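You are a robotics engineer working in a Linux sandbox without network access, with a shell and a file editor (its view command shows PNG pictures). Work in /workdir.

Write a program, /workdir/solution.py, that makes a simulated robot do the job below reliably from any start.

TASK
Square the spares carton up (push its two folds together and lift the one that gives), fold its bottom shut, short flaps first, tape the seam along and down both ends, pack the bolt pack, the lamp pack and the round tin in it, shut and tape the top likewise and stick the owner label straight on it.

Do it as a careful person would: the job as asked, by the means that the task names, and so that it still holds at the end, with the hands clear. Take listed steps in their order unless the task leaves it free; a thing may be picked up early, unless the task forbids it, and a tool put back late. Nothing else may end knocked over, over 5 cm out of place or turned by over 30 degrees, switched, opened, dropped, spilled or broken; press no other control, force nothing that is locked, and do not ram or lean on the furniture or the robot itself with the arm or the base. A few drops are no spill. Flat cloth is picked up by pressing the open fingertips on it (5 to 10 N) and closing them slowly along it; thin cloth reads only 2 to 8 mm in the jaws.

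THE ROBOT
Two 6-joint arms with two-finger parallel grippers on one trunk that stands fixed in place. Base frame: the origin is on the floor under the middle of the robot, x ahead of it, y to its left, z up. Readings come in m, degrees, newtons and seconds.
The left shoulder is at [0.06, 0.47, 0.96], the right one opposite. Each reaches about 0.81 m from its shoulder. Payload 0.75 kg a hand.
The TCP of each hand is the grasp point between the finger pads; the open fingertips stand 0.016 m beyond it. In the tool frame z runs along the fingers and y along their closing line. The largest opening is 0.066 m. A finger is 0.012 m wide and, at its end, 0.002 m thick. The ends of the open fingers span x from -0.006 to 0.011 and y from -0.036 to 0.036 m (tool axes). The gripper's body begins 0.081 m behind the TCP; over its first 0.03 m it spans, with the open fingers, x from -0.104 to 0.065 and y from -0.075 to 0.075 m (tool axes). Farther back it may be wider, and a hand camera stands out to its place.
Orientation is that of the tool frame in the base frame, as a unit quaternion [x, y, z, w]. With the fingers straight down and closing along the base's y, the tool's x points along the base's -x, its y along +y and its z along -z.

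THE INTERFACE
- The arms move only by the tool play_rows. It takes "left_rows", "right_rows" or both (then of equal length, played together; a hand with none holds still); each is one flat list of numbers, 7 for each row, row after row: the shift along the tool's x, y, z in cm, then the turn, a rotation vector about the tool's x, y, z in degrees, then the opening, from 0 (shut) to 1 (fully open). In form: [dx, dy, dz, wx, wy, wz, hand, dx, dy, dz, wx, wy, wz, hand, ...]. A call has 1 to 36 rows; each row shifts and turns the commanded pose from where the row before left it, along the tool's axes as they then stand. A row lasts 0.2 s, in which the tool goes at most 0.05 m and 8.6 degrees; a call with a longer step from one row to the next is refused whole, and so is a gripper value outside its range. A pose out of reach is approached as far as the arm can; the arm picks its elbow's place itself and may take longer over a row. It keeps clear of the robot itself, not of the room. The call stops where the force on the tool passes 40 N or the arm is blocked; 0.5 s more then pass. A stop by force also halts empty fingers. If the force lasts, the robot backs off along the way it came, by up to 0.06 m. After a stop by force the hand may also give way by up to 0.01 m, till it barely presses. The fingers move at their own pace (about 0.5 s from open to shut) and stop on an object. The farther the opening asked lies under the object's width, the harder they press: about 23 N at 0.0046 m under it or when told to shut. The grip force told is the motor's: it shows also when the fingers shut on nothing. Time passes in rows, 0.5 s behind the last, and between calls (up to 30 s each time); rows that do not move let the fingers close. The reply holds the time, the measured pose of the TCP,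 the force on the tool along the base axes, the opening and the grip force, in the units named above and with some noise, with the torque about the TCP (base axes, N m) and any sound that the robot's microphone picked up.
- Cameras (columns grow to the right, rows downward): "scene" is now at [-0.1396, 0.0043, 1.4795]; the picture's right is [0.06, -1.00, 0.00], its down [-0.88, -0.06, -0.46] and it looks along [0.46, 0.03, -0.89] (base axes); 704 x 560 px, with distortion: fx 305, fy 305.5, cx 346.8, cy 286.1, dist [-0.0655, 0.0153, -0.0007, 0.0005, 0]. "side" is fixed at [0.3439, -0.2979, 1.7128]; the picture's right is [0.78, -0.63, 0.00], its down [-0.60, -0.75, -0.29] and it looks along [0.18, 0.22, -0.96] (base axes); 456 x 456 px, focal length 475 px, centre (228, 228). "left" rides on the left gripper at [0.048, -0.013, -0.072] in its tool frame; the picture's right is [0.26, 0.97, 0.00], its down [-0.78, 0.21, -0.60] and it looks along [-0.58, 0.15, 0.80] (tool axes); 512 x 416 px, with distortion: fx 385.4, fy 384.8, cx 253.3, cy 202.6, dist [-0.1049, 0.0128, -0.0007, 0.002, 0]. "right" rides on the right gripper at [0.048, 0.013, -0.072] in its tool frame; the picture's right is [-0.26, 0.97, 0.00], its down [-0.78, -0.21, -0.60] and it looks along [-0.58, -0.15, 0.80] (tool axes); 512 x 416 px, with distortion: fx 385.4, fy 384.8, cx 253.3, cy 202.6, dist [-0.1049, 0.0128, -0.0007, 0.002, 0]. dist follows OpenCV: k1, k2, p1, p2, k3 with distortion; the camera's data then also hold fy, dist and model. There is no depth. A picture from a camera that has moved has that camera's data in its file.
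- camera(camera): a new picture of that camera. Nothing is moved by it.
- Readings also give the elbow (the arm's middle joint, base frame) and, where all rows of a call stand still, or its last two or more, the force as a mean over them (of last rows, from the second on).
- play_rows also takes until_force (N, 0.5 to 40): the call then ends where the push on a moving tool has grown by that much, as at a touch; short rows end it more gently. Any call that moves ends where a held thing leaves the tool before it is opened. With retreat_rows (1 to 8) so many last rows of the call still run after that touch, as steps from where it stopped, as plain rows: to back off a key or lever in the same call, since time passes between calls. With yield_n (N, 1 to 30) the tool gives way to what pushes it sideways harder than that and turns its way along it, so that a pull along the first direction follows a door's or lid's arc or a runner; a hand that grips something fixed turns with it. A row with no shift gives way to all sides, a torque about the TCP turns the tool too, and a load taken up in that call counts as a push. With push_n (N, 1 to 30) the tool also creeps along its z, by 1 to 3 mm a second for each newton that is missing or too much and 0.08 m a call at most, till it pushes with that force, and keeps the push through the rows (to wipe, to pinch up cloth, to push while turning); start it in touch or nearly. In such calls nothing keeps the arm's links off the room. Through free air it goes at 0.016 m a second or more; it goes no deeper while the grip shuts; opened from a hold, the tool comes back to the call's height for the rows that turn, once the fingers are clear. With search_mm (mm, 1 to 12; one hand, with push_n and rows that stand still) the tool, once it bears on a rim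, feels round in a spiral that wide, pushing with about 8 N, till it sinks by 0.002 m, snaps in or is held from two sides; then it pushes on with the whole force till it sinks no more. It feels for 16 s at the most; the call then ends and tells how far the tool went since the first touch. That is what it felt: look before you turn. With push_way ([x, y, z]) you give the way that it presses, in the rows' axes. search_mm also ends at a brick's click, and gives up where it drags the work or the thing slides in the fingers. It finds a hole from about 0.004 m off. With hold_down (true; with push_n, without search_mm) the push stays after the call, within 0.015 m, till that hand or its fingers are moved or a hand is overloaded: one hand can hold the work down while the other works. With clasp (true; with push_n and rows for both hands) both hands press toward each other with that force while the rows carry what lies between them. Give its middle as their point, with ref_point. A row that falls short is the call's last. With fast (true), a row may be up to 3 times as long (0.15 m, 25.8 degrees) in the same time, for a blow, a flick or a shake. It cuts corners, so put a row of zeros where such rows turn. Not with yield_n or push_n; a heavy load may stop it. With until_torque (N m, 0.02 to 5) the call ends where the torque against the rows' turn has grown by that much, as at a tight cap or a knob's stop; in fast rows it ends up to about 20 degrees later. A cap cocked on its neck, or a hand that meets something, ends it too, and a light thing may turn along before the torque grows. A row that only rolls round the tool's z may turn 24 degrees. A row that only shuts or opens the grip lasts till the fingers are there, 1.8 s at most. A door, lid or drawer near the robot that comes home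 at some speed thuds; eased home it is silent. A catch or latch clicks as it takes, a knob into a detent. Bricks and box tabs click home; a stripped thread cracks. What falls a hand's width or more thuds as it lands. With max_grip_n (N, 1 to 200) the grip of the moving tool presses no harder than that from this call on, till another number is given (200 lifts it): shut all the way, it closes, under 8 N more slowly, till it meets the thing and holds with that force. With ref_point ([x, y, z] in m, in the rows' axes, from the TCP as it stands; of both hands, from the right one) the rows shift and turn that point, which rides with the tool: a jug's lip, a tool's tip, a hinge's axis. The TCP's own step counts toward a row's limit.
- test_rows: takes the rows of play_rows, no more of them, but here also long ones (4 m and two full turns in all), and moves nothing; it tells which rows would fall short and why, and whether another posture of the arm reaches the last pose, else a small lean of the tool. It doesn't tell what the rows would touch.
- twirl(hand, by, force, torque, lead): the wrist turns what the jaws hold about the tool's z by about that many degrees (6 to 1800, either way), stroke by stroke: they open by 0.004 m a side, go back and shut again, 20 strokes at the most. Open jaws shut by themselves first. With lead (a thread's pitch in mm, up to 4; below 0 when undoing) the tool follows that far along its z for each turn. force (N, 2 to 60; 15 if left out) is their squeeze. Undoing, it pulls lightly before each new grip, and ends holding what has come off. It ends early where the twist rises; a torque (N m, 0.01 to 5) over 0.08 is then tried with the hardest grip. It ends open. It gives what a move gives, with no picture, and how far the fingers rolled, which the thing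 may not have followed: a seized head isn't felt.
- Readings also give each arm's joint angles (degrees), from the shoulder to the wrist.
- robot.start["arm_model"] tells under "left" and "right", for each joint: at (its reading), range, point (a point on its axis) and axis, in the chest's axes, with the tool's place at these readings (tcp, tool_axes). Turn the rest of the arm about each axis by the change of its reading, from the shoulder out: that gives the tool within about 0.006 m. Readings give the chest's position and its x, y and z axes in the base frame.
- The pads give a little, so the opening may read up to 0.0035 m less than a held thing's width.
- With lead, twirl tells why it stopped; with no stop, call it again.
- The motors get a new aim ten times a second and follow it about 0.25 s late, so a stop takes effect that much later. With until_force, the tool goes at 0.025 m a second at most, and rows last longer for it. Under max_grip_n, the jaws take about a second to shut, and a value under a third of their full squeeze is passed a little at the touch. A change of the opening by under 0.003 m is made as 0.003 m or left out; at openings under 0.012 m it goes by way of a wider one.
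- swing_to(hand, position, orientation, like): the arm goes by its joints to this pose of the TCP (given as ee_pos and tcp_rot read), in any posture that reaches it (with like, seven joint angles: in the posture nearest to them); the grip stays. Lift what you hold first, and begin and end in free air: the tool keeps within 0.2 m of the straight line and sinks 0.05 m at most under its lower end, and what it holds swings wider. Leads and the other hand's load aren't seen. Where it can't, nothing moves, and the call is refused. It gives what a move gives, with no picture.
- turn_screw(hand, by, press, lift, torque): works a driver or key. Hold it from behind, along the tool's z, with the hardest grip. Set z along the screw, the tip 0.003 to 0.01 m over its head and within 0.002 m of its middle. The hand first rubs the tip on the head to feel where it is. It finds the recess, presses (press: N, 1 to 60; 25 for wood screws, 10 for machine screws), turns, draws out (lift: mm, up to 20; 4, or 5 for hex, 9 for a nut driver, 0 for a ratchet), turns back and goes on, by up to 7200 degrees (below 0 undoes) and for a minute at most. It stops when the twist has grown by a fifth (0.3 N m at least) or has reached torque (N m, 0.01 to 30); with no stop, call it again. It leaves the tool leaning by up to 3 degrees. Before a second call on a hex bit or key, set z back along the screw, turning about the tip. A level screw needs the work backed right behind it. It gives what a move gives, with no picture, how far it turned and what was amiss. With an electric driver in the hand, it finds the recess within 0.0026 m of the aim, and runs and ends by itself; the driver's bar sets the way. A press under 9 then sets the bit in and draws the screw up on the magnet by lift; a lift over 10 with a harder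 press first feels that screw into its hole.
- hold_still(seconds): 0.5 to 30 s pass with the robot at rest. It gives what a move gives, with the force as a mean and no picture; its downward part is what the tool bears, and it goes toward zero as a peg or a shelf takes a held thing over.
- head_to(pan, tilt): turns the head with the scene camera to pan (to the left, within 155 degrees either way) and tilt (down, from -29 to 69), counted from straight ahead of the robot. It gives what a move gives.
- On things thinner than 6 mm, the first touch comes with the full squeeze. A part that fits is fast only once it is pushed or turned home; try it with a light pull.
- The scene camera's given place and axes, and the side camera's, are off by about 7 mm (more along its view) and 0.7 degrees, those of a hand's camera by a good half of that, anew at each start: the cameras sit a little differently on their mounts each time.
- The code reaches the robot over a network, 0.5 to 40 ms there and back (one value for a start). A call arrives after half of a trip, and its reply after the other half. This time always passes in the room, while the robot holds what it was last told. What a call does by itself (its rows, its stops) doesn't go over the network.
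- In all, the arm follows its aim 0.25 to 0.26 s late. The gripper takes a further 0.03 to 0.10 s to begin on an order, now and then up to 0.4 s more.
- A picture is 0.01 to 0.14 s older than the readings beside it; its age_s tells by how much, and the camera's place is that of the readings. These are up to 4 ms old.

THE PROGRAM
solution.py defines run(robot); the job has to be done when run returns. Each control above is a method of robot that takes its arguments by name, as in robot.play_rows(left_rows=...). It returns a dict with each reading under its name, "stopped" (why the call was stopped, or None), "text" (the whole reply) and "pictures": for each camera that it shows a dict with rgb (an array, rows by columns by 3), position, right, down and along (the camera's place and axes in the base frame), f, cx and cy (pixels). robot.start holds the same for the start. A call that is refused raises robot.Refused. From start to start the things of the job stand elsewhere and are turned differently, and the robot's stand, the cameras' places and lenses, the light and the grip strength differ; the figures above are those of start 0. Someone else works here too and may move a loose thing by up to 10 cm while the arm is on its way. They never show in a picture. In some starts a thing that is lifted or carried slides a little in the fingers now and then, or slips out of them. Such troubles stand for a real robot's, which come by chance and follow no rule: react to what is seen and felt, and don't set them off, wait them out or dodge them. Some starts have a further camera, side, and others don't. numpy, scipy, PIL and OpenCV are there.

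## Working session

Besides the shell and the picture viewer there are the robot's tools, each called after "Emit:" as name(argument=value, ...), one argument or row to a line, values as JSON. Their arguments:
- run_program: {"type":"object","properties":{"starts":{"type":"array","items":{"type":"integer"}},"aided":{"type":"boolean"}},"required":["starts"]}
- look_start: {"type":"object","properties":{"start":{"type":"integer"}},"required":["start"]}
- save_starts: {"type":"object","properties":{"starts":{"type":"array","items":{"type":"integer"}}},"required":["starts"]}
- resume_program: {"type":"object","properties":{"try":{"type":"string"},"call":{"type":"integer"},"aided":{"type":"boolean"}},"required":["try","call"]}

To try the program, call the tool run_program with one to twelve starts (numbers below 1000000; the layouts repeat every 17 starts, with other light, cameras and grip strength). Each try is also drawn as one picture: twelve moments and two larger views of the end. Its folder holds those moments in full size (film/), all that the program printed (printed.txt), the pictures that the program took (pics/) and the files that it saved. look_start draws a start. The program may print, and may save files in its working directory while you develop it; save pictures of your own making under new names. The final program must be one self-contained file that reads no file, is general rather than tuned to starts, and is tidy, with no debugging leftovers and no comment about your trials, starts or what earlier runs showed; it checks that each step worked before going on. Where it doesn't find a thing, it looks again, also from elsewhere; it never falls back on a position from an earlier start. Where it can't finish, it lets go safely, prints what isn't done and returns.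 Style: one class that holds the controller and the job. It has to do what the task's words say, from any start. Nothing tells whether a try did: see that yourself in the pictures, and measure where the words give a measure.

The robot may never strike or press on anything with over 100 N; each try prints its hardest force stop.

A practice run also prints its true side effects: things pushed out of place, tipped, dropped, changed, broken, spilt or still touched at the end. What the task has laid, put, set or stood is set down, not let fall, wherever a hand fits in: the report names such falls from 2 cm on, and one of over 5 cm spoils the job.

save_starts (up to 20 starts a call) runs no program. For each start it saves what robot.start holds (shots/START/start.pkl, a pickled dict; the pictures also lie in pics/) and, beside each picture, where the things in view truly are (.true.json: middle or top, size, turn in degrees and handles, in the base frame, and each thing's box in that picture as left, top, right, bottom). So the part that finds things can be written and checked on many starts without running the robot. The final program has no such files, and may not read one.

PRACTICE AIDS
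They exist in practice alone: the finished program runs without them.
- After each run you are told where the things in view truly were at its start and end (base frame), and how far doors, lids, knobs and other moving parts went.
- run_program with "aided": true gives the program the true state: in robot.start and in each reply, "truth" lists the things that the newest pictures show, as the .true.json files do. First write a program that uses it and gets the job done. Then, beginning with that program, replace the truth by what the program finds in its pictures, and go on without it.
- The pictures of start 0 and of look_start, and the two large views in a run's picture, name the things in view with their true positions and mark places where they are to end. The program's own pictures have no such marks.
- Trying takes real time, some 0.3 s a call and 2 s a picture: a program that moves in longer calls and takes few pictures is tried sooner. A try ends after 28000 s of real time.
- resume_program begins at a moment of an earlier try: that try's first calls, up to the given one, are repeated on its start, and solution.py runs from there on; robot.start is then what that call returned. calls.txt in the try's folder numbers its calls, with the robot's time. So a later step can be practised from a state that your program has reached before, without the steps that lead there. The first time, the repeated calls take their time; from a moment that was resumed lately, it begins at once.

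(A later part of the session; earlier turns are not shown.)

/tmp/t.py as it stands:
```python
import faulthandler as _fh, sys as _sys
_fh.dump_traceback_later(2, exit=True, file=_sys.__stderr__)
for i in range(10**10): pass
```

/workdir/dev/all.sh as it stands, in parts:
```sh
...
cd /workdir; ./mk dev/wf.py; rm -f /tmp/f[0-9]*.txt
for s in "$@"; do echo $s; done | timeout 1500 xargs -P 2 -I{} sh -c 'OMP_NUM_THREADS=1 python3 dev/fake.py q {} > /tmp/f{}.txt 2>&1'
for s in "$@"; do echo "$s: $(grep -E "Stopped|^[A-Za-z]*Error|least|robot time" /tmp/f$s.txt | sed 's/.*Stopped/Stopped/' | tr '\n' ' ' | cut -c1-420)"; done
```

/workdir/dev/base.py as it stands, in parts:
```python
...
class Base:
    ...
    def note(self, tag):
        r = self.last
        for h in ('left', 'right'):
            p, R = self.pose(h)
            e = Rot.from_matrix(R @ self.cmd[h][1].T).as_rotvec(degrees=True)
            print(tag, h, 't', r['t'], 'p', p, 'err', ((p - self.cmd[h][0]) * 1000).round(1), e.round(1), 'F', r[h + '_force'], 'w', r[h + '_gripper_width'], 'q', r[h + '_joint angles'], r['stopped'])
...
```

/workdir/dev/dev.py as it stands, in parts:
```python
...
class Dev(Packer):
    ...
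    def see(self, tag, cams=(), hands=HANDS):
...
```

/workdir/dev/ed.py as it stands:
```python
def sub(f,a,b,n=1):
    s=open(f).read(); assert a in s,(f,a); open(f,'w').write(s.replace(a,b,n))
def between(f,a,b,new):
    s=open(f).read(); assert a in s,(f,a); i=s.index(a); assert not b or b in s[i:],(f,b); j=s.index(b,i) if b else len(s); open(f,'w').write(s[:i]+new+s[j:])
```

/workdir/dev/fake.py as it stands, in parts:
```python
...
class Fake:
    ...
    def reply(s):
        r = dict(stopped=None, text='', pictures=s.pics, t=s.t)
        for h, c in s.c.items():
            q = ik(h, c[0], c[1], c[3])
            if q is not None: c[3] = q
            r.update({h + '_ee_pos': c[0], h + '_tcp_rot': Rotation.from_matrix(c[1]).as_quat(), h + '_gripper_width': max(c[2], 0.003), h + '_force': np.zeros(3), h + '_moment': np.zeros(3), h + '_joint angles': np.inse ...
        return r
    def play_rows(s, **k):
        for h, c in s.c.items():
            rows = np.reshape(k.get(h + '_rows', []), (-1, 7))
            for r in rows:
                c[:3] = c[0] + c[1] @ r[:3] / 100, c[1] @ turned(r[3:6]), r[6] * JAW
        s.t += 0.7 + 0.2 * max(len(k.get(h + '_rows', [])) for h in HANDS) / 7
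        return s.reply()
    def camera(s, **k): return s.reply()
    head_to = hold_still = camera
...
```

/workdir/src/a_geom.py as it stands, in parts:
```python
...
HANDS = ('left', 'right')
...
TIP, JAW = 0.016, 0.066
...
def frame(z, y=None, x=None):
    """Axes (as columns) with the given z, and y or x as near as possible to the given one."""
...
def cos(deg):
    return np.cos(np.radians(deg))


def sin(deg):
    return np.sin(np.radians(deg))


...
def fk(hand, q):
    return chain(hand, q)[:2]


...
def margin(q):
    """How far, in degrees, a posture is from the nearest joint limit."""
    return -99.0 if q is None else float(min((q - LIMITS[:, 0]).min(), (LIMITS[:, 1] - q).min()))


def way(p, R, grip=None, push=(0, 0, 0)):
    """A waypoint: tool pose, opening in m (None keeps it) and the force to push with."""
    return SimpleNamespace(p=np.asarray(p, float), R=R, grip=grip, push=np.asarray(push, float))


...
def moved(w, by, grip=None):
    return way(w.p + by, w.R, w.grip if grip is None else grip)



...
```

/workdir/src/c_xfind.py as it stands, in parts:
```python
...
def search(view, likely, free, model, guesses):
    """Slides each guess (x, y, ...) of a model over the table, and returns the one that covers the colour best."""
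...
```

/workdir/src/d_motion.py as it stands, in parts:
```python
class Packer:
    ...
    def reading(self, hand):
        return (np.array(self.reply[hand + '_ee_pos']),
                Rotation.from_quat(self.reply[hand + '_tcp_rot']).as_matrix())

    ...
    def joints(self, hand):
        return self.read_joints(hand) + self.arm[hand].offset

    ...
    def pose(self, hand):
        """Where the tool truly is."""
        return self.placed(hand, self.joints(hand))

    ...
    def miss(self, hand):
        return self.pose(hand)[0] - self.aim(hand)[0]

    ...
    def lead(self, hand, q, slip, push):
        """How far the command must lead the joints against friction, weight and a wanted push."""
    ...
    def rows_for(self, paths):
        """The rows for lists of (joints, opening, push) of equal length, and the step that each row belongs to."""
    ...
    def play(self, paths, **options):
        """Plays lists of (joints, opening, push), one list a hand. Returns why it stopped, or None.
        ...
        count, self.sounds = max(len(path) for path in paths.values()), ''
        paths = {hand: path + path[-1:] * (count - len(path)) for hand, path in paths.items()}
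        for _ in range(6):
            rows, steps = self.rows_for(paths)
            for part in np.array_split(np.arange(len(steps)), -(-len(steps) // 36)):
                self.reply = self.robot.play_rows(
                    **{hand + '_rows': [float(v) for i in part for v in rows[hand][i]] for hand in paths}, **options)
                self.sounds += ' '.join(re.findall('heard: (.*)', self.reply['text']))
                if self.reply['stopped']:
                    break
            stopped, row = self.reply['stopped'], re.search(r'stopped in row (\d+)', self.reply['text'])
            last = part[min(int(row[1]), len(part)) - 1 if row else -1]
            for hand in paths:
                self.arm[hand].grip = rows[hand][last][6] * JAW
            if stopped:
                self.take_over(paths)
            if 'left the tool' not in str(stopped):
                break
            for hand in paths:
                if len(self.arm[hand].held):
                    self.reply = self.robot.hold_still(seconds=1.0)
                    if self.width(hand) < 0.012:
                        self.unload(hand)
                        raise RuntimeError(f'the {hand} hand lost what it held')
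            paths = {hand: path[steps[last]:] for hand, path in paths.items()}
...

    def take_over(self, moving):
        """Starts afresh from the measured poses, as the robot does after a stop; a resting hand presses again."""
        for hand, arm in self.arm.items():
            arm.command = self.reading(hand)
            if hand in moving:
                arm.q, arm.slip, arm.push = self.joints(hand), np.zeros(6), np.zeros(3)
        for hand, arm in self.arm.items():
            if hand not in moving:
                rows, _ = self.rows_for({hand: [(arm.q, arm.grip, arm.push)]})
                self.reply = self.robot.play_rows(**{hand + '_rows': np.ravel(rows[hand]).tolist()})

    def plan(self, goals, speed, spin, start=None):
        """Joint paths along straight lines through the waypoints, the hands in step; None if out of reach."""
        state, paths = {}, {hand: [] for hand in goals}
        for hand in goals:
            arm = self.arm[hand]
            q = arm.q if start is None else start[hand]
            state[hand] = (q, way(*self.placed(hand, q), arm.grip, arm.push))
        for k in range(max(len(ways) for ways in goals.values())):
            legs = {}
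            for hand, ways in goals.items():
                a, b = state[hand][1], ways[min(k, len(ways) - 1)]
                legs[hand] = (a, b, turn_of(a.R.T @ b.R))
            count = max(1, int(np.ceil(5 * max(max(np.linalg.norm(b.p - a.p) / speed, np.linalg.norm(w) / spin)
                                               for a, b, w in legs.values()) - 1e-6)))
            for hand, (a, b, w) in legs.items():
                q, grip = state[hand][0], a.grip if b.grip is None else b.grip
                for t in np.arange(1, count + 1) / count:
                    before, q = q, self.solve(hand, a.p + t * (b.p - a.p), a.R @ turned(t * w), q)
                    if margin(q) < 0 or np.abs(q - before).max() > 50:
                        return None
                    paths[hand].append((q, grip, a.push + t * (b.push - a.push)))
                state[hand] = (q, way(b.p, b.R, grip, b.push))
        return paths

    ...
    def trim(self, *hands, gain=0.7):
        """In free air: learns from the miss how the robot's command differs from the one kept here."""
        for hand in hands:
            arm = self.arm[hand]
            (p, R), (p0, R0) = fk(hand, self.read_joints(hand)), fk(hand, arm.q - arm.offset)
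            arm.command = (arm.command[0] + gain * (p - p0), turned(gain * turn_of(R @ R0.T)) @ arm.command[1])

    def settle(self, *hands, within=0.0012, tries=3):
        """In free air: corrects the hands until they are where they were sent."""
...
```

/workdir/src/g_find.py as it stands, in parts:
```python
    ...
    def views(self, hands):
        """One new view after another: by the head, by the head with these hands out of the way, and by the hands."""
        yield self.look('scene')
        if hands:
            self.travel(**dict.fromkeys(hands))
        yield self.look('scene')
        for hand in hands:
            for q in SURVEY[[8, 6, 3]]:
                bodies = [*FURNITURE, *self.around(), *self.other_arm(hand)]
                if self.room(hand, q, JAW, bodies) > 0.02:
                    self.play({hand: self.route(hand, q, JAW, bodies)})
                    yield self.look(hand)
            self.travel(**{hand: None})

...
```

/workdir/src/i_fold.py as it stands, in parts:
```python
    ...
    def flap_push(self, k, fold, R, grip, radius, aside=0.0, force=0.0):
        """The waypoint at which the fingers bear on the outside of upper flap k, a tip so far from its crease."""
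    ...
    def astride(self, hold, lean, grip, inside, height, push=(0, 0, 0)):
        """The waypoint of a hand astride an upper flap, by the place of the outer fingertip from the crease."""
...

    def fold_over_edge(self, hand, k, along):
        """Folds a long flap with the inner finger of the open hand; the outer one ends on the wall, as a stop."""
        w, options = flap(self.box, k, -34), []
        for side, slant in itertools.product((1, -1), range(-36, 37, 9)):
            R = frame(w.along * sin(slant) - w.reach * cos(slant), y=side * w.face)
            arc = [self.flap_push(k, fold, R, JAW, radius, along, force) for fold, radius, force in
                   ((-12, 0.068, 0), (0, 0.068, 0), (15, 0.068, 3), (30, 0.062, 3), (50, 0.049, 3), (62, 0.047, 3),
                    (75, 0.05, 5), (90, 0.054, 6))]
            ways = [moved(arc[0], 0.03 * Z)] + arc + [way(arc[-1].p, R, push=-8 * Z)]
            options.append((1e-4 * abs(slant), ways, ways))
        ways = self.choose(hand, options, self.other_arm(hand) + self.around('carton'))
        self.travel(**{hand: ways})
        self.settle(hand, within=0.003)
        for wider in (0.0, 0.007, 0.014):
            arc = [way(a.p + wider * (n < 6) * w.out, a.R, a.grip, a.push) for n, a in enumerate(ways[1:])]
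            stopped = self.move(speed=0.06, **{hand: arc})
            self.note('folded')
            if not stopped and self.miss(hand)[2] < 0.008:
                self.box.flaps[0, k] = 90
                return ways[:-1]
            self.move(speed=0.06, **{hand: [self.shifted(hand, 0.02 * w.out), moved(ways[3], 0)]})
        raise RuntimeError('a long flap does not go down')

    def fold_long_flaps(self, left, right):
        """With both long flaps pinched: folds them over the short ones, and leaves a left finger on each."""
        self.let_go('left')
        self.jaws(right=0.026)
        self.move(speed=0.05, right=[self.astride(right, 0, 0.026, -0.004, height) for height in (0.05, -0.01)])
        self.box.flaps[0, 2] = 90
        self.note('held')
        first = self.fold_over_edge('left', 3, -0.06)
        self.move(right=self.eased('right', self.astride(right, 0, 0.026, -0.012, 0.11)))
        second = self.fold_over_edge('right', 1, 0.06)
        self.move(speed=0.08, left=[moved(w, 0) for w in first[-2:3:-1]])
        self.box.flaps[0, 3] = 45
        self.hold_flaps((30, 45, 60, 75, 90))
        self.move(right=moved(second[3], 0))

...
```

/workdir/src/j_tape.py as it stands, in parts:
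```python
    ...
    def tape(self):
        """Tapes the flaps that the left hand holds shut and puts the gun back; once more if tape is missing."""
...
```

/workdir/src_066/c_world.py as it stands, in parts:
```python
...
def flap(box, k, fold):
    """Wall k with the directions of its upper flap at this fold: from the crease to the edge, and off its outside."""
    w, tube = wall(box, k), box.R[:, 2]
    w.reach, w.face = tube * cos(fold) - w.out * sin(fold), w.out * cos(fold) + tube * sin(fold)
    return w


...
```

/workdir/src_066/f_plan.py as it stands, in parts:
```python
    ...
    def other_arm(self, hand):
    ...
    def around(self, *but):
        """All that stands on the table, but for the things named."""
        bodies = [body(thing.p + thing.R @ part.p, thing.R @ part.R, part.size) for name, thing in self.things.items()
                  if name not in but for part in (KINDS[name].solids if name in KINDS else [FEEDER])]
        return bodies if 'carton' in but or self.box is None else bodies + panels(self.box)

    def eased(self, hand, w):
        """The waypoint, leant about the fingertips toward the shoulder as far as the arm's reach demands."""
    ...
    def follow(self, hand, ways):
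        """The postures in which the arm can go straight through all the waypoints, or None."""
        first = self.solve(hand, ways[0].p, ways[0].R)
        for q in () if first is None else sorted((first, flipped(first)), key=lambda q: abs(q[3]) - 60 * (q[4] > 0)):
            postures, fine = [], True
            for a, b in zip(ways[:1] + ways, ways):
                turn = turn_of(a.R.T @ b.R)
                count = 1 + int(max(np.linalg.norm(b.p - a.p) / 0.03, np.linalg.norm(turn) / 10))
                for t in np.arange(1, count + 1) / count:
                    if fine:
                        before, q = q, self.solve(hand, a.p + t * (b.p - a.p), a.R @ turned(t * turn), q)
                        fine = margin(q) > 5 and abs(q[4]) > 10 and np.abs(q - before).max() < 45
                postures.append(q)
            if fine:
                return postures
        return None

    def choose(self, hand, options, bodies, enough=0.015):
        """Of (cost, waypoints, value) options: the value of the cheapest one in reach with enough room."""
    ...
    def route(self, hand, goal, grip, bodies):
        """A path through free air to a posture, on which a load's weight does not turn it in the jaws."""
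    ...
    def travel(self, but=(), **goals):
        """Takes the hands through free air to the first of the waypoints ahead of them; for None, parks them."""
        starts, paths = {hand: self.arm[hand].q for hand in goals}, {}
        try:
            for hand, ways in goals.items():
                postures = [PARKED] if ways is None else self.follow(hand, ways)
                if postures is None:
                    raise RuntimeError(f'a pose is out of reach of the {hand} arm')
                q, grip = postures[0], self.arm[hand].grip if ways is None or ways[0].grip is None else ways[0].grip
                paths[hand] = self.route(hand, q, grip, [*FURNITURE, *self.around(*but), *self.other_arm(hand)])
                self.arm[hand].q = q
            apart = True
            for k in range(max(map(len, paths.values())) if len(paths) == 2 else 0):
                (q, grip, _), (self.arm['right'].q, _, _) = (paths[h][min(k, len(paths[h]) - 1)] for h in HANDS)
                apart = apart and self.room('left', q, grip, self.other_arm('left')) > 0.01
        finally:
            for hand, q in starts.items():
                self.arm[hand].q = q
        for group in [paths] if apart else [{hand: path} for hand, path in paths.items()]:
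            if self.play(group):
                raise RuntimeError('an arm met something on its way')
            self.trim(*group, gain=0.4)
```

```bash
cd /workdir; python3 - <<'E'
exec(open('dev/ed.py').read())
f='src/d_motion.py'
between(f,"                if self.reply['stopped']:\n                    break","            if 'left the tool' not in",'''                short = re.search(r'out of reach.*?row (\\d+)', self.reply['text'])
                stopped = self.reply['stopped'] or (short and 'a pose was out of reach')
                if stopped:
                    break
            row = re.search(r'stopped in row (\\d+)', self.reply['text']) or short
            last = part[min(int(row[1]), len(part)) - 1 if row else -1]
            for hand in paths:
                self.arm[hand].grip = rows[hand][last][6] * JAW
            if stopped:
                self.take_over(paths, HANDS if self.reply['stopped'] else paths)
''')
between(f,"    def take_over(","    def plan(",'''    def take_over(self, moving, halted):
        """Starts afresh from the measured poses, as the robot does after a stop; a resting hand presses again."""
        for hand in halted:
            arm = self.arm[hand]
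            arm.command = self.reading(hand)
            if hand in moving:
                arm.q, arm.slip, arm.push = self.joints(hand), np.zeros(6), np.zeros(3)
        for hand in set(halted) - set(moving):
            arm = self.arm[hand]
            rows, _ = self.rows_for({hand: [(arm.q, arm.grip, arm.push)]})
            self.reply = self.robot.play_rows(**{hand + '_rows': np.ravel(rows[hand]).tolist()})

    def traverse(self, hand, path):
        """Plays one hand's path; where the wrist is nearly straight, rows leave its way open, so it goes by its joints."""
        arm, swing = self.arm[hand], False
        for straight, steps in itertools.groupby(path, lambda step: abs(step[0][4]) < 13):
            steps = list(steps)
            if swing:
                arm.q = steps[0][0]
                aim = arm.q - arm.offset + self.lead(hand, arm.q, arm.slip, O)
                p, R = arm.command = fk(hand, aim)
                self.reply = self.robot.swing_to(hand=hand, position=p.tolist(), like=np.insert(aim, 2, 0).tolist(),
                                                 orientation=Rotation.from_matrix(R).as_quat().tolist())
                self.note('swung')
                if self.reply['stopped']:
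                    self.take_over([hand], HANDS)
                    return self.reply['stopped']
            swing = straight
            stopped = None if straight else self.play({hand: steps})
            if stopped:
                return stopped
        return None

''')
f='src/f_plan.py'
sub(f,"            apart = True\n","            apart = len(paths) == 2 and all(abs(q[4]) >= 13 for path in paths.values() for q, _, _ in path)\n")
sub(f,"for k in range(max(map(len, paths.values())) if len(paths) == 2 else 0):","for k in range(max(map(len, paths.values())) if apart else 0):")
between(f,"        for group in [paths] if apart","",'''        if self.play(paths) if apart else any(self.traverse(hand, path) for hand, path in paths.items()):
            raise RuntimeError('an arm was stopped on its way')
        self.trim(*paths, gain=0.4)
''')
sub(f,"fine = margin(q) > 5 and abs(q[4]) > 10 and","fine = margin(q) > 5 and abs(q[4]) > 13 and")
sub('src/g_find.py',"self.play({hand: self.route(hand, q, JAW, bodies)})","self.traverse(hand, self.route(hand, q, JAW, bodies))")
sub('dev/fake.py',"    def camera(s, **k)","""    def swing_to(s, hand, position, orientation, like):
        s.c[hand][:2] = np.array(position), Rotation.from_quat(orientation).as_matrix(); s.c[hand][3] = np.delete(like, 2)
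        return s.reply()
    def camera(s, **k)""")
f='src/i_fold.py'
between(f,"                   ((-12, 0.068, 0), (0, 0.068, 0)","            ways = [moved(arc[0], 0.03 * Z)] + arc + [way(arc",'''                   ARC]
''')
sub(f,"arc = [way(a.p + wider * (n < 6) * w.out","arc = [way(a.p + wider * (n < 6) * w.out")
E
cat > dev/x.py <<'E'
ARC = ((-12, .07, 0), (0, .07, 0), (15, .07, 6), (30, .068, 7), (38, .054, 8), (50, .051, 8), (62, .051, 8), (75, .052, 8), (90, .054, 8))
def stepwise(b):
    mv = b.move
    def move(speed=0.15, spin=35.0, options=None, **goals):
        if sys._getframe(1).f_code.co_name == 'fold_over_edge' and len(list(goals.values())[0]) > 5:
            (h, ways), = goals.items()
            for w, a in zip(ways, ARC + (('end',),)):
                r = mv(speed, spin, options, **{h: w})
                b.see(str(a))
                if r: return r
            return None
        return mv(speed, spin, options, **goals)
    b.move = move
import sys
def main(b):
    b.gun_swivel = 0.0
    for a in b.arm.values(): a.back = None
    stepwise(b)
    first = b.fold_over_edge('left', 3, -0.06)
    b.move(right=b.eased('right', b.astride((1, .075, 0, -1), 0, 0.026, -0.012, 0.11)))
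    second = b.fold_over_edge('right', 1, 0.06)
QUIET = True
E
echo "RESUME = ('067_start17', 93)" > dev/r.py; ./mk dev/x.py dev/r.py
```

```text
(no output)
```

Emit:
resume_program(
  try="067_start17",
  call=93,
  aided=true,
)

```text
start 17: the program ran to its end; ended at 223 s after 35 calls; force stops 1, the hardest at 42 N; side effects: spares carton right bottom is still touched; spares carton front bottom is still touched; picture: runs/068_start17/film.png
truly, at the start (base frame, m): spares carton middle [0.477, 0.029, 0.722], turned -89.0 degrees; bolt pack middle [0.457, 0.393, 0.737], turned 155.0 degrees; spares carton inside top [0.432, 0.028, 0.808], turned -89.0 degrees; lamp pack middle [0.377, -0.319, 0.74], turned -97.0 degrees; round tin middle [0.397, 0.298, 0.735], turned -112.0 degrees; owner label middle [0.508, 0.259, 0.795], turned -90.0 degrees; label feeder middle [0.534, 0.259, 0.757], turned -90.0 degrees; spares carton back bottom flap middle [0.386, -0.143, 0.732], turned to 0.0 degrees (shut 90.0, open 0.0); spares carton left wall middle [0.476, 0.064, 0.729], turned to 2.0 degrees (shut 90.0, open 0.0); spares carton left bottom flap middle [0.386, 0.063, 0.729], turned to 0.0 degrees (shut 90.0, open 0.0); spares carton left top flap middle [0.566, 0.065, 0.729], turned to 0.0 degrees (shut 90.0, open 0.0); spares carton back wall middle [0.48, -0.141, 0.732], turned to 178.0 degrees (shut 90.0, open 0.0); spares carton front bottom flap middle [0.383, 0.027, 0.722], turned to 0.0 degrees (shut 90.0, open 0.0); spares carton front top flap middle [0.571, 0.03, 0.722], turned to 0.0 degrees (shut 90.0, open 0.0); spares carton back top flap middle [0.573, -0.14, 0.732], turned to 0.0 degrees (shut 90.0, open 0.0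)
truly, at the end (base frame, m): spares carton middle [0.415, -0.108, 0.856], turned -36.0 degrees; bolt pack middle [0.457, 0.393, 0.737], turned 155.0 degrees; spares carton inside top [0.466, -0.038, 0.901], turned -36.0 degrees; lamp pack middle [0.377, -0.319, 0.74], turned -97.0 degrees; round tin middle [0.397, 0.298, 0.735], turned -112.0 degrees; owner label middle [0.508, 0.259, 0.795], turned -90.0 degrees; spares carton back bottom flap middle [0.511, 0.015, 0.947], turned to 23.1 degrees (shut 90.0, open 0.0); spares carton front bottom flap middle [0.414, -0.109, 0.95], turned to -1.5 degrees (shut 90.0, open 0.0); spares carton right bottom flap middle [0.532, -0.085, 0.902], turned to 91.1 degrees (shut 90.0, open 0.0); spares carton right wall middle [0.566, -0.112, 0.856], turned to 88.4 degrees (shut 90.0, open 0.0); spares carton back wall middle [0.521, 0.029, 0.857], turned to 91.6 degrees (shut 90.0, open 0.0); spares carton left bottom flap middle [0.403, 0.006, 0.899], turned to 95.3 degrees (shut 90.0, open 0.0); spares carton front top flap middle [0.415, -0.108, 0.763], turned to 0.1 degrees (shut 90.0, open 0.0); spares carton right top flap middle [0.565, -0.111, 0.767], turned to 1.0 degrees (shut 90.0, open 0.0); spares carton left wall middle [0.369, 0.033, 0.856], turned to 88.4 degrees (shut 90.0, open 0.0); spares carton back top flap middle [0.52, 0.028, 0.763], turned to 1.4 degrees (shut 90.0, open 0.0)
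truly, parts that move: spares carton back bottom flap turns from 90 (shut) to 0 (open) degrees: 0 at the start, -21.2 to 55.9 on the way, 23.1 at the end; spares carton left wall turns from 90 (shut) to 0 (open) degrees: 2 at the start, 2 to 95.5 on the way, 88.4 at the end; spares carton left bottom flap turns from 90 (shut) to 0 (open) degrees: 0 at the start, -0.4 to 172 on the way, 95.3 at the end; spares carton left top flap turns from 90 (shut) to 0 (open) degrees: 0 at the start, -2 to 0 on the way, -1.3 at the end; spares carton back wall turns from 90 (shut) to 0 (open) degrees: 178 at the start, 84.5 to 178 on the way, 91.6 at the end; spares carton front bottom flap turns from 90 (shut) to 0 (open) degrees: 0 at the start, -1.5 to 2.9 on the way, -1.5 at the end; spares carton front top flap turns from 90 (shut) to 0 (open) degrees: 0 at the start, -0.4 to 6 on the way, 0.1 at the end; spares carton back top flap turns from 90 (shut) to 0 (open) degrees: 0 at the start, -4.1 to 1.6 on the way, 1.4 at the end
```

```bash
cd /workdir; grep -v "^$" runs/068_start17/printed.txt | sed 's/ l[bt][0-9-]*//g; s/ r0 t0//; s/ r-0 t0//' | cut -c1-185 | head -32; grep -n "^#12[34]" runs/066_start6/printed.txt | cut -c1-220
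```

```text
chose left room 0.0150 cost 0.0018
#96 (-12, 0.07, 0) L[553 54 969]e[2 -2 1]F[15 -8 2]w66 R[475 -146 920]e[2 5 7]F[4 3 11]w26 | C[443 -45 856] h155 s92 bb-5
#97 (0, 0.07, 0) L[550 48 970]e[6 5 -2]F[-14 11 -2]w66 R[476 -146 920]e[2 5 7]F[2 2 12]w26 | C[444 -45 856] h155 s92 bb-3
#98 (15, 0.07, 6) L[535 23 968]e[-1 -3 -3]F[-6 12 0]w66 R[475 -148 920]e[2 3 7]F[2 1 13]w27 | C[441 -48 857] h155 s91 bb18 fb3 ft2
#99 (30, 0.068, 7) L[526 5 957]e[-3 -6 -6]F[-9 13 1]w66 R[475 -149 920]e[2 3 7]F[1 -1 13]w27 | C[440 -48 856] h155 s91 bb37 fb3 ft3
#100 (38, 0.054, 8) L[516 -7 941]e[-14 -18 -6]F[10 -4 9]w66 R[475 -148 919]e[2 3 6]F[2 1 12]w26 | C[438 -47 856] h155 s89 bb56 fb2 ft2
#101 (50, 0.051, 8) L[516 -7 940]e[-10 -13 3]F[3 4 18]w66 R[475 -148 919]e[2 3 6]F[1 -2 11]w27 | C[438 -47 856] h155 s90 bb56 fb2 ft3
#102 (62, 0.051, 8) L[517 -8 940]e[-6 -7 11]F[-8 12 21]w66 R[475 -149 919]e[2 3 6]F[1 -1 11]w27 | C[438 -48 856] h155 s90 bb56 fb3 ft3
#103 (75, 0.052, 8) L[522 -11 940]e[1 -4 21]F[-7 10 26]w66 R[475 -149 919]e[2 3 6]F[1 -2 13]w27 | C[441 -49 856] h155 s92 bb56 fb3 ft3
#104 (90, 0.054, 8) L[526 -13 940]e[7 -2 35]F[-3 7 36]w65 R[476 -151 919]e[3 1 6]F[-1 -2 12]w27 | C[443 -51 857] h155 s92 bb55 fb3 ft4
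#105 ('end',) L[526 -13 940]e[7 -2 35]F[-1 6 35]w65 R[476 -151 919]e[3 0 6]F[1 -2 12]w27 | C[443 -51 857] h155 s92 bb55 fb3 ft5
#105 folded L[526 -13 940]e[7 -2 35]F[-1 6 35]w65 R[476 -151 919]e[3 0 6]F[1 -2 12]w27 | C[443 -51 857] h155 s92 bb55 fb3 ft5
#107 (-12, 0.07, 0) L[554 61 968]e[1 -2 -1]F[15 -9 0]w66 R[476 -147 920]e[3 4 7]F[-1 0 10]w26 | C[444 -47 856] h154 s92 bb32 bt2 fb2 ft2
#108 (0, 0.07, 0) L[546 45 969]e[-1 -3 -2]F[-13 9 -3]w66 R[476 -147 920]e[3 4 7]F[1 0 10]w26 | C[444 -47 856] h154 s92 bb32 bt2 fb2 ft2
#109 (15, 0.07, 6) L[517 6 964]e[-22 -26 -6]F[-12 10 -3]w66 R[476 -147 920]e[3 4 7]F[0 0 10]w26 | C[444 -47 857] h154 s92 bb37 fb2 ft2
#110 (30, 0.068, 7) L[512 -4 954]e[-20 -21 -8]F[-7 9 2]w66 R[476 -148 920]e[3 4 7]F[0 -1 11]w26 | C[444 -47 856] h155 s92 bb48 fb2 ft2
#111 (38, 0.054, 8) L[509 -8 945]e[-23 -26 -2]F[7 -2 12]w66 R[476 -148 919]e[2 3 6]F[1 -2 9]w26 | C[444 -48 856] h154 s92 bb55 fb2 ft3
#112 (50, 0.051, 8) L[509 -8 945]e[-21 -20 7]F[1 2 20]w65 R[476 -149 919]e[3 3 6]F[-2 -2 10]w26 | C[444 -49 856] h154 s92 bb55 fb2 ft3
#113 (62, 0.051, 8) L[515 -11 945]e[-8 -10 15]F[-13 17 19]w65 R[477 -151 919]e[4 1 6]F[0 -2 10]w27 | C[448 -49 856] h152 s92 bb55 fb2 ft4
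#114 (75, 0.052, 8) L[519 -12 944]e[-2 -6 26]F[-1 6 32]w64 R[477 -152 919]e[4 0 6]F[-2 -4 9]w27 | C[450 -50 856] h151 s92 bb55 fb2 ft5
   #115 stopped in row 2 (left hand): the force on the tool passed its limit at 42 N
#116 (90, 0.054, 8) L[525 -13 946]e[0 0 0]F[4 -3 3]w66 R[478 -152 920]e[4 -1 7]F[8 4 7]w26 | C[455 -49 857] h149 s92 bb53 ft5
#116 folded L[525 -13 946]e[0 0 0]F[4 -3 3]w66 R[478 -152 920]e[4 -1 7]F[8 4 7]w26 | C[455 -49 857] h149 s92 bb53 ft5
#118 (-12, 0.07, 0) L[555 67 983]e[-1 -2 15]F[11 -7 1]w66 R[478 -152 920]e[4 0 7]F[8 4 4]w27 | C[455 -48 857] h149 s92 bb32 ft5
#119 (0, 0.07, 0) L[547 54 987]e[-2 -1 15]F[-13 8 -2]w66 R[478 -152 920]e[4 0 7]F[8 4 5]w27 | C[455 -48 857] h149 s92 bb32 ft5
#120 (15, 0.07, 6) L[514 8 982]e[-28 -31 12]F[-11 8 0]w66 R[478 -152 920]e[4 0 7]F[8 4 5]w27 | C[455 -48 857] h149 s92 bb32 ft5
#121 (30, 0.068, 7) L[508 -6 971]e[-27 -30 9]F[-1 2 2]w66 R[478 -152 920]e[4 0 7]F[8 4 4]w27 | C[455 -48 857] h149 s92 bb32 ft5
#122 (38, 0.054, 8) L[506 -7 954]e[-29 -31 7]F[2 0 11]w66 R[478 -152 920]e[4 0 7]F[7 4 4]w27 | C[455 -48 856] h149 s92 bb33 ft5
#123 (50, 0.051, 8) L[507 -8 953]e[-26 -25 16]F[2 1 18]w66 R[478 -152 920]e[4 -1 7]F[6 2 4]w26 | C[455 -49 856] h149 s92 bb33 ft5
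#124 (62, 0.051, 8) L[512 -13 953]e[-12 -12 24]F[-11 15 17]w66 R[480 -156 920]e[7 -5 7]F[6 1 6]w26 | C[460 -53 856] h148 s92 bb34 bt-3 ft6
#125 (75, 0.052, 8) L[515 -15 953]e[-6 -9 34]F[2 5 31]w66 R[481 -159 919]e[8 -7 6]F[5 0 4]w26 | C[462 -55 856] h147 s92 bb33 bt-4 ft5
#126 (90, 0.054, 8) L[519 -17 953]e[0 -6 48]F[-11 13 31]w66 R[482 -160 919]e[8 -8 6]F[5 0 3]w27 | C[465 -56 856] h146 s92 bb32 bt-4 ft6
62:#124 folded L[506 -15 940]e[7 -4 35]F[2 2 38]w63 R[453 -152 918]e[-1 -1 5]F[1 0 13]w26 | C[431 -53 857] h152 r0 t0 s92 bb55 bt-2 ft4 lb97 rb91
```

```bash
cd /workdir; python3 - <<'E'
exec(open('dev/ed.py').read())
f='src/i_fold.py'
between(f,"    def fold_over_edge(","    def fold_long_flaps(",'''    def fold_over_edge(self, hand, k, along):
        """Folds a long flap with the inner finger of the open hand; the outer one ends on the wall, as a stop."""
        def arc(R, start=0, force=8):
            ways = [self.flap_push(k, fold, R, JAW, 0.054 - start / 6000, along, (force - fold / 45) * (fold > start))
                    for fold in (start - 12, *range(start, 91, 15))]
            return [moved(ways[0], 0.045 * Z), *ways, way(ways[-1].p, R, push=-8 * Z)]

        w, options = flap(self.box, k, -34), []
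        for side, slant in itertools.product((1, -1), range(-36, 37, 9)):
            ways = arc(frame(w.along * sin(slant) - w.reach * cos(slant), y=side * w.face))
            options.append((1e-4 * abs(slant), ways, ways))
        first = ways = self.choose(hand, options, self.other_arm(hand) + self.around('carton'))
        self.travel(**{hand: ways})
        for _ in range(3):
            self.settle(hand, within=0.003)
            stuck = self.move(speed=0.06, **{hand: ways[1:]}) or self.miss(hand)[2] > 0.008
            self.note('folded')
            if not stuck and self.miss(hand) @ w.out < 0.03:
                self.box.flaps[0, k] = 90
                return first[:-1]
            ways = arc(first[0].R, 30, 6) if stuck else arc(first[0].R, 0, 11)
            self.move(speed=0.06, **{hand: [way(self.pose(hand)[0] + 0.02 * (w.out + Z), first[0].R), ways[0]]})
        raise RuntimeError('a long flap does not go down')

''')
sub(f,"self.move(right=moved(second[3], 0))","self.move(right=moved(second[3], 0.015 * Z))")
E
cat > dev/x.py <<'E'
def main(b):
    b.gun_swivel = 0.0
    for a in b.arm.values(): a.back = None
    b.let_go = lambda *a: None
    mv = b.move; cnt = []
    b.jaws, jaws = lambda *a, **k: None, b.jaws
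    def move(*a, **k):
        cnt.append(1)
        if len(cnt) > 1: b.move, b.jaws = mv, jaws; return mv(*a, **k)
    b.move = move
    b.fold_long_flaps(None, (1, .075, 0, -1))
    b.tape()
QUIET = True
E
./mk dev/x.py dev/r.py
```

```text
(no output)
```

Emit:
resume_program(
  try="067_start17",
  call=93,
  aided=true,
)

```text
start 17: the program ran to its end; ended at 292 s after 48 calls; force stops 0; side effects: none; picture: runs/069_start17/film.png
truly, at the start (base frame, m): spares carton middle [0.477, 0.029, 0.722], turned -89.0 degrees; bolt pack middle [0.457, 0.393, 0.737], turned 155.0 degrees; spares carton inside top [0.432, 0.028, 0.808], turned -89.0 degrees; lamp pack middle [0.377, -0.319, 0.74], turned -97.0 degrees; round tin middle [0.397, 0.298, 0.735], turned -112.0 degrees; owner label middle [0.508, 0.259, 0.795], turned -90.0 degrees; label feeder middle [0.534, 0.259, 0.757], turned -90.0 degrees; spares carton back bottom flap middle [0.386, -0.143, 0.732], turned to 0.0 degrees (shut 90.0, open 0.0); spares carton left wall middle [0.476, 0.064, 0.729], turned to 2.0 degrees (shut 90.0, open 0.0); spares carton left bottom flap middle [0.386, 0.063, 0.729], turned to 0.0 degrees (shut 90.0, open 0.0); spares carton left top flap middle [0.566, 0.065, 0.729], turned to 0.0 degrees (shut 90.0, open 0.0); spares carton back wall middle [0.48, -0.141, 0.732], turned to 178.0 degrees (shut 90.0, open 0.0); spares carton front bottom flap middle [0.383, 0.027, 0.722], turned to 0.0 degrees (shut 90.0, open 0.0); spares carton front top flap middle [0.571, 0.03, 0.722], turned to 0.0 degrees (shut 90.0, open 0.0); spares carton back top flap middle [0.573, -0.14, 0.732], turned to 0.0 degrees (shut 90.0, open 0.0)
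truly, at the end (base frame, m): spares carton middle [0.402, -0.118, 0.856], turned -22.0 degrees; bolt pack middle [0.457, 0.393, 0.737], turned 155.0 degrees; spares carton inside top [0.435, -0.038, 0.901], turned -22.0 degrees; lamp pack middle [0.377, -0.319, 0.74], turned -97.0 degrees; round tin middle [0.397, 0.298, 0.735], turned -112.0 degrees; owner label middle [0.508, 0.259, 0.795], turned -90.0 degrees; spares carton right bottom flap middle [0.511, -0.067, 0.903], turned to 90.3 degrees (shut 90.0, open 0.0); spares carton right wall middle [0.551, -0.084, 0.856], turned to 87.7 degrees (shut 90.0, open 0.0); spares carton front bottom flap middle [0.419, -0.078, 0.907], turned to 90.3 degrees (shut 90.0, open 0.0); spares carton right top flap middle [0.55, -0.084, 0.767], turned to 1.0 degrees (shut 90.0, open 0.0); spares carton back bottom flap middle [0.457, 0.001, 0.907], turned to 90.3 degrees (shut 90.0, open 0.0); spares carton back wall middle [0.473, 0.041, 0.856], turned to 92.3 degrees (shut 90.0, open 0.0); spares carton front top flap middle [0.402, -0.118, 0.763], turned to -0.0 degrees (shut 90.0, open 0.0); spares carton left bottom flap middle [0.364, -0.011, 0.899], turned to 95.3 degrees (shut 90.0, open 0.0); spares carton back top flap middle [0.473, 0.04, 0.763], turned to 1.4 degrees (shut 90.0, open 0.0); red tape gun middle [0.65, -0.381, 0.749], turned -6.0 degrees
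truly, parts that move: spares carton back bottom flap turns from 90 (shut) to 0 (open) degrees: 0 at the start, -4.8 to 90.3 on the way, 90.3 at the end; spares carton left wall turns from 90 (shut) to 0 (open) degrees: 2 at the start, 2 to 87.7 on the way, 87.7 at the end; spares carton left bottom flap turns from 90 (shut) to 0 (open) degrees: 0 at the start, 0 to 95.4 on the way, 95.3 at the end; spares carton left top flap turns from 90 (shut) to 0 (open) degrees: 0 at the start, -1.3 to 0 on the way, -1.3 at the end; spares carton back wall turns from 90 (shut) to 0 (open) degrees: 178 at the start, 92.3 to 178 on the way, 92.3 at the end; spares carton front bottom flap turns from 90 (shut) to 0 (open) degrees: 0 at the start, 0 to 90.4 on the way, 90.3 at the end; spares carton front top flap turns from 90 (shut) to 0 (open) degrees: 0 at the start, -0.4 to 4.7 on the way, -0 at the end; spares carton back top flap turns from 90 (shut) to 0 (open) degrees: 0 at the start, -2.1 to 2.6 on the way, 1.4 at the end
```

```bash
cd /workdir; python3 dev/t.py 069 | grep -v "^roller" | cut -c1-170 | head -60
```

```text
== 069_start17
#93 held L[379 72 1030]e[-4 -1 3]F[2 -1 -3]w41 R[475 -147 920]e[2 4 7]F[1 1 11]w26 | C[443 -45 857] h155 r0 t0 s92 bb-5 lb95 rb91
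#96 folded L[523 -9 903]e[4 2 -2]F[-2 6 18]w66 | C[439 -50 856] h156 r0 t0 s92 bb90
#99 folded R[466 -139 903]e[1 -1 -1]F[-2 -4 17]w66 fb90
#102 astride L[411 -35 926]e[2 1 -1]F[0 1 30]w55
gun by right: [ 652.3 -371.7 0.5] q 0.81 c 0.76
gun by right: [ 655.6 -372.3 0.2] q 0.96 c 0.87
#110 gripped R[598 -387 744]e[-2 2 -1]F[1 0 4]w23
carton C[440 -54 856] h158 r0 t0 s90 q 0.76
#114 swung R[668 -385 1180]e[0 3 2]F[-9 -2 -6]w22
gun in hand [-61.1 -17.1 -5.3 2.6] q 0.69
#116 in hand R[579 -108 1148]e[-4 0 1]F[-10 -3 -5]w22
#117 [-0.151 -0.058 10. ] R[578 -105 1055]e[-1 -1 -2]F[0 0 -1]w22
#119 heard: rip
#119 [-0.136 -0.002 12. ] R[557 -91 1116]e[-2 5 4]F[-9 -5 -5]w22
#120 heard: rip
#120 [-0.104 0.012 -12. ] R[611 -117 1106]e[3 -2 -6]F[2 0 6]w22
#121 heard: rip
#121 [-0.035 0.012 -12. ] R[547 -92 1107]e[3 -2 -5]F[9 3 2]w22
#122 heard: rip
#123 heard: rip rip rip rip
#123 [0.116 0.012 15. ] L[442 19 922]e[1 2 -1]F[-1 1 22]w0 R[321 1 1121]e[4 -2 -5]F[6 6 -2]w22
#124 [0.143 -0.009 55. ] R[174 61 1046]e[0 1 2]F[0 1 0]w22
#125 heard: rip
#125 [0.136 -0.01 55. ] R[186 57 1043]e[6 -1 0]F[-2 7 -5]w22
#126 heard: rip
#126 [0.136 -0.053 52. ] R[195 54 1008]e[8 -1 0]F[-4 3 1]w22
#127 [0.136 -0.057 45. ] R[214 45 1020]e[9 -2 1]F[-1 9 -9]w22
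#128 heard: snap
#128 [0.136 -0.057 40. ] R[226 40 1030]e[8 -2 1]F[-2 9 -9]w22
#129 [0.186 0.04 20. ] R[240 37 1155]e[5 1 4]F[-2 2 -9]w22
#132 swung L[442 47 970]e[0 -1 -3]F[-1 0 -4]w0 R[363 -73 1419]e[-10 -8 15]F[-6 -3 -8]w22 | C[438 -39 856] h158 r0 t0 s92
carton C[438 -41 856] h158 r0 t0 s91 q 0.85
#138 seen R[590 -390 825]e[-1 0 2]F[2 0 -3]w50
tape the seam [0.56 0.56 0.56 0.58]
tape the near end [0.65 0.65 0.67 0.68]
tape the far end [0.19 0.21 0.24 0.35]
```

```bash
cd /workdir && ls && wc -l src/*.py && cat mk && cat dev/w.py && cat dev/dog.py
```

```text
__pycache__
dev
mk
pics
runs
shots
solution.py
src
src_066
src_before_perception
start0
v
   153 src/a_geom.py
   138 src/b_camera.py
   106 src/c_world.py
   188 src/c_xfind.py
   231 src/d_motion.py
   124 src/e_see.py
   141 src/f_plan.py
   126 src/g_find.py
   202 src/h_square.py
   191 src/i_fold.py
   149 src/j_tape.py
   111 src/k_pack.py
    82 src/l_label.py
    41 src/m_job.py
  1983 total
#!/bin/bash
cd /workdir; cat dev/dog.py src/[a-y]*.py dev/truth.py dev/dev.py "$@" > solution.py; python3 -m py_compile solution.py; grep -n "^ *while " solution.py; true
WATCH = ['round tin', 'lamp pack', 'bolt pack', 'owner label']
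def main(b):
    b.work()
    b.see('end', ['scene'])
QUIET = True
import faulthandler as _fh, sys as _sys, signal as _sig
_LIMIT = 3600
_fh.dump_traceback_later(_LIMIT + 60, exit=True, file=_sys.__stderr__)
def _late(*a):
    raise TimeoutError('watchdog')
_sig.signal(_sig.SIGALRM, _late); _sig.alarm(_LIMIT)
```

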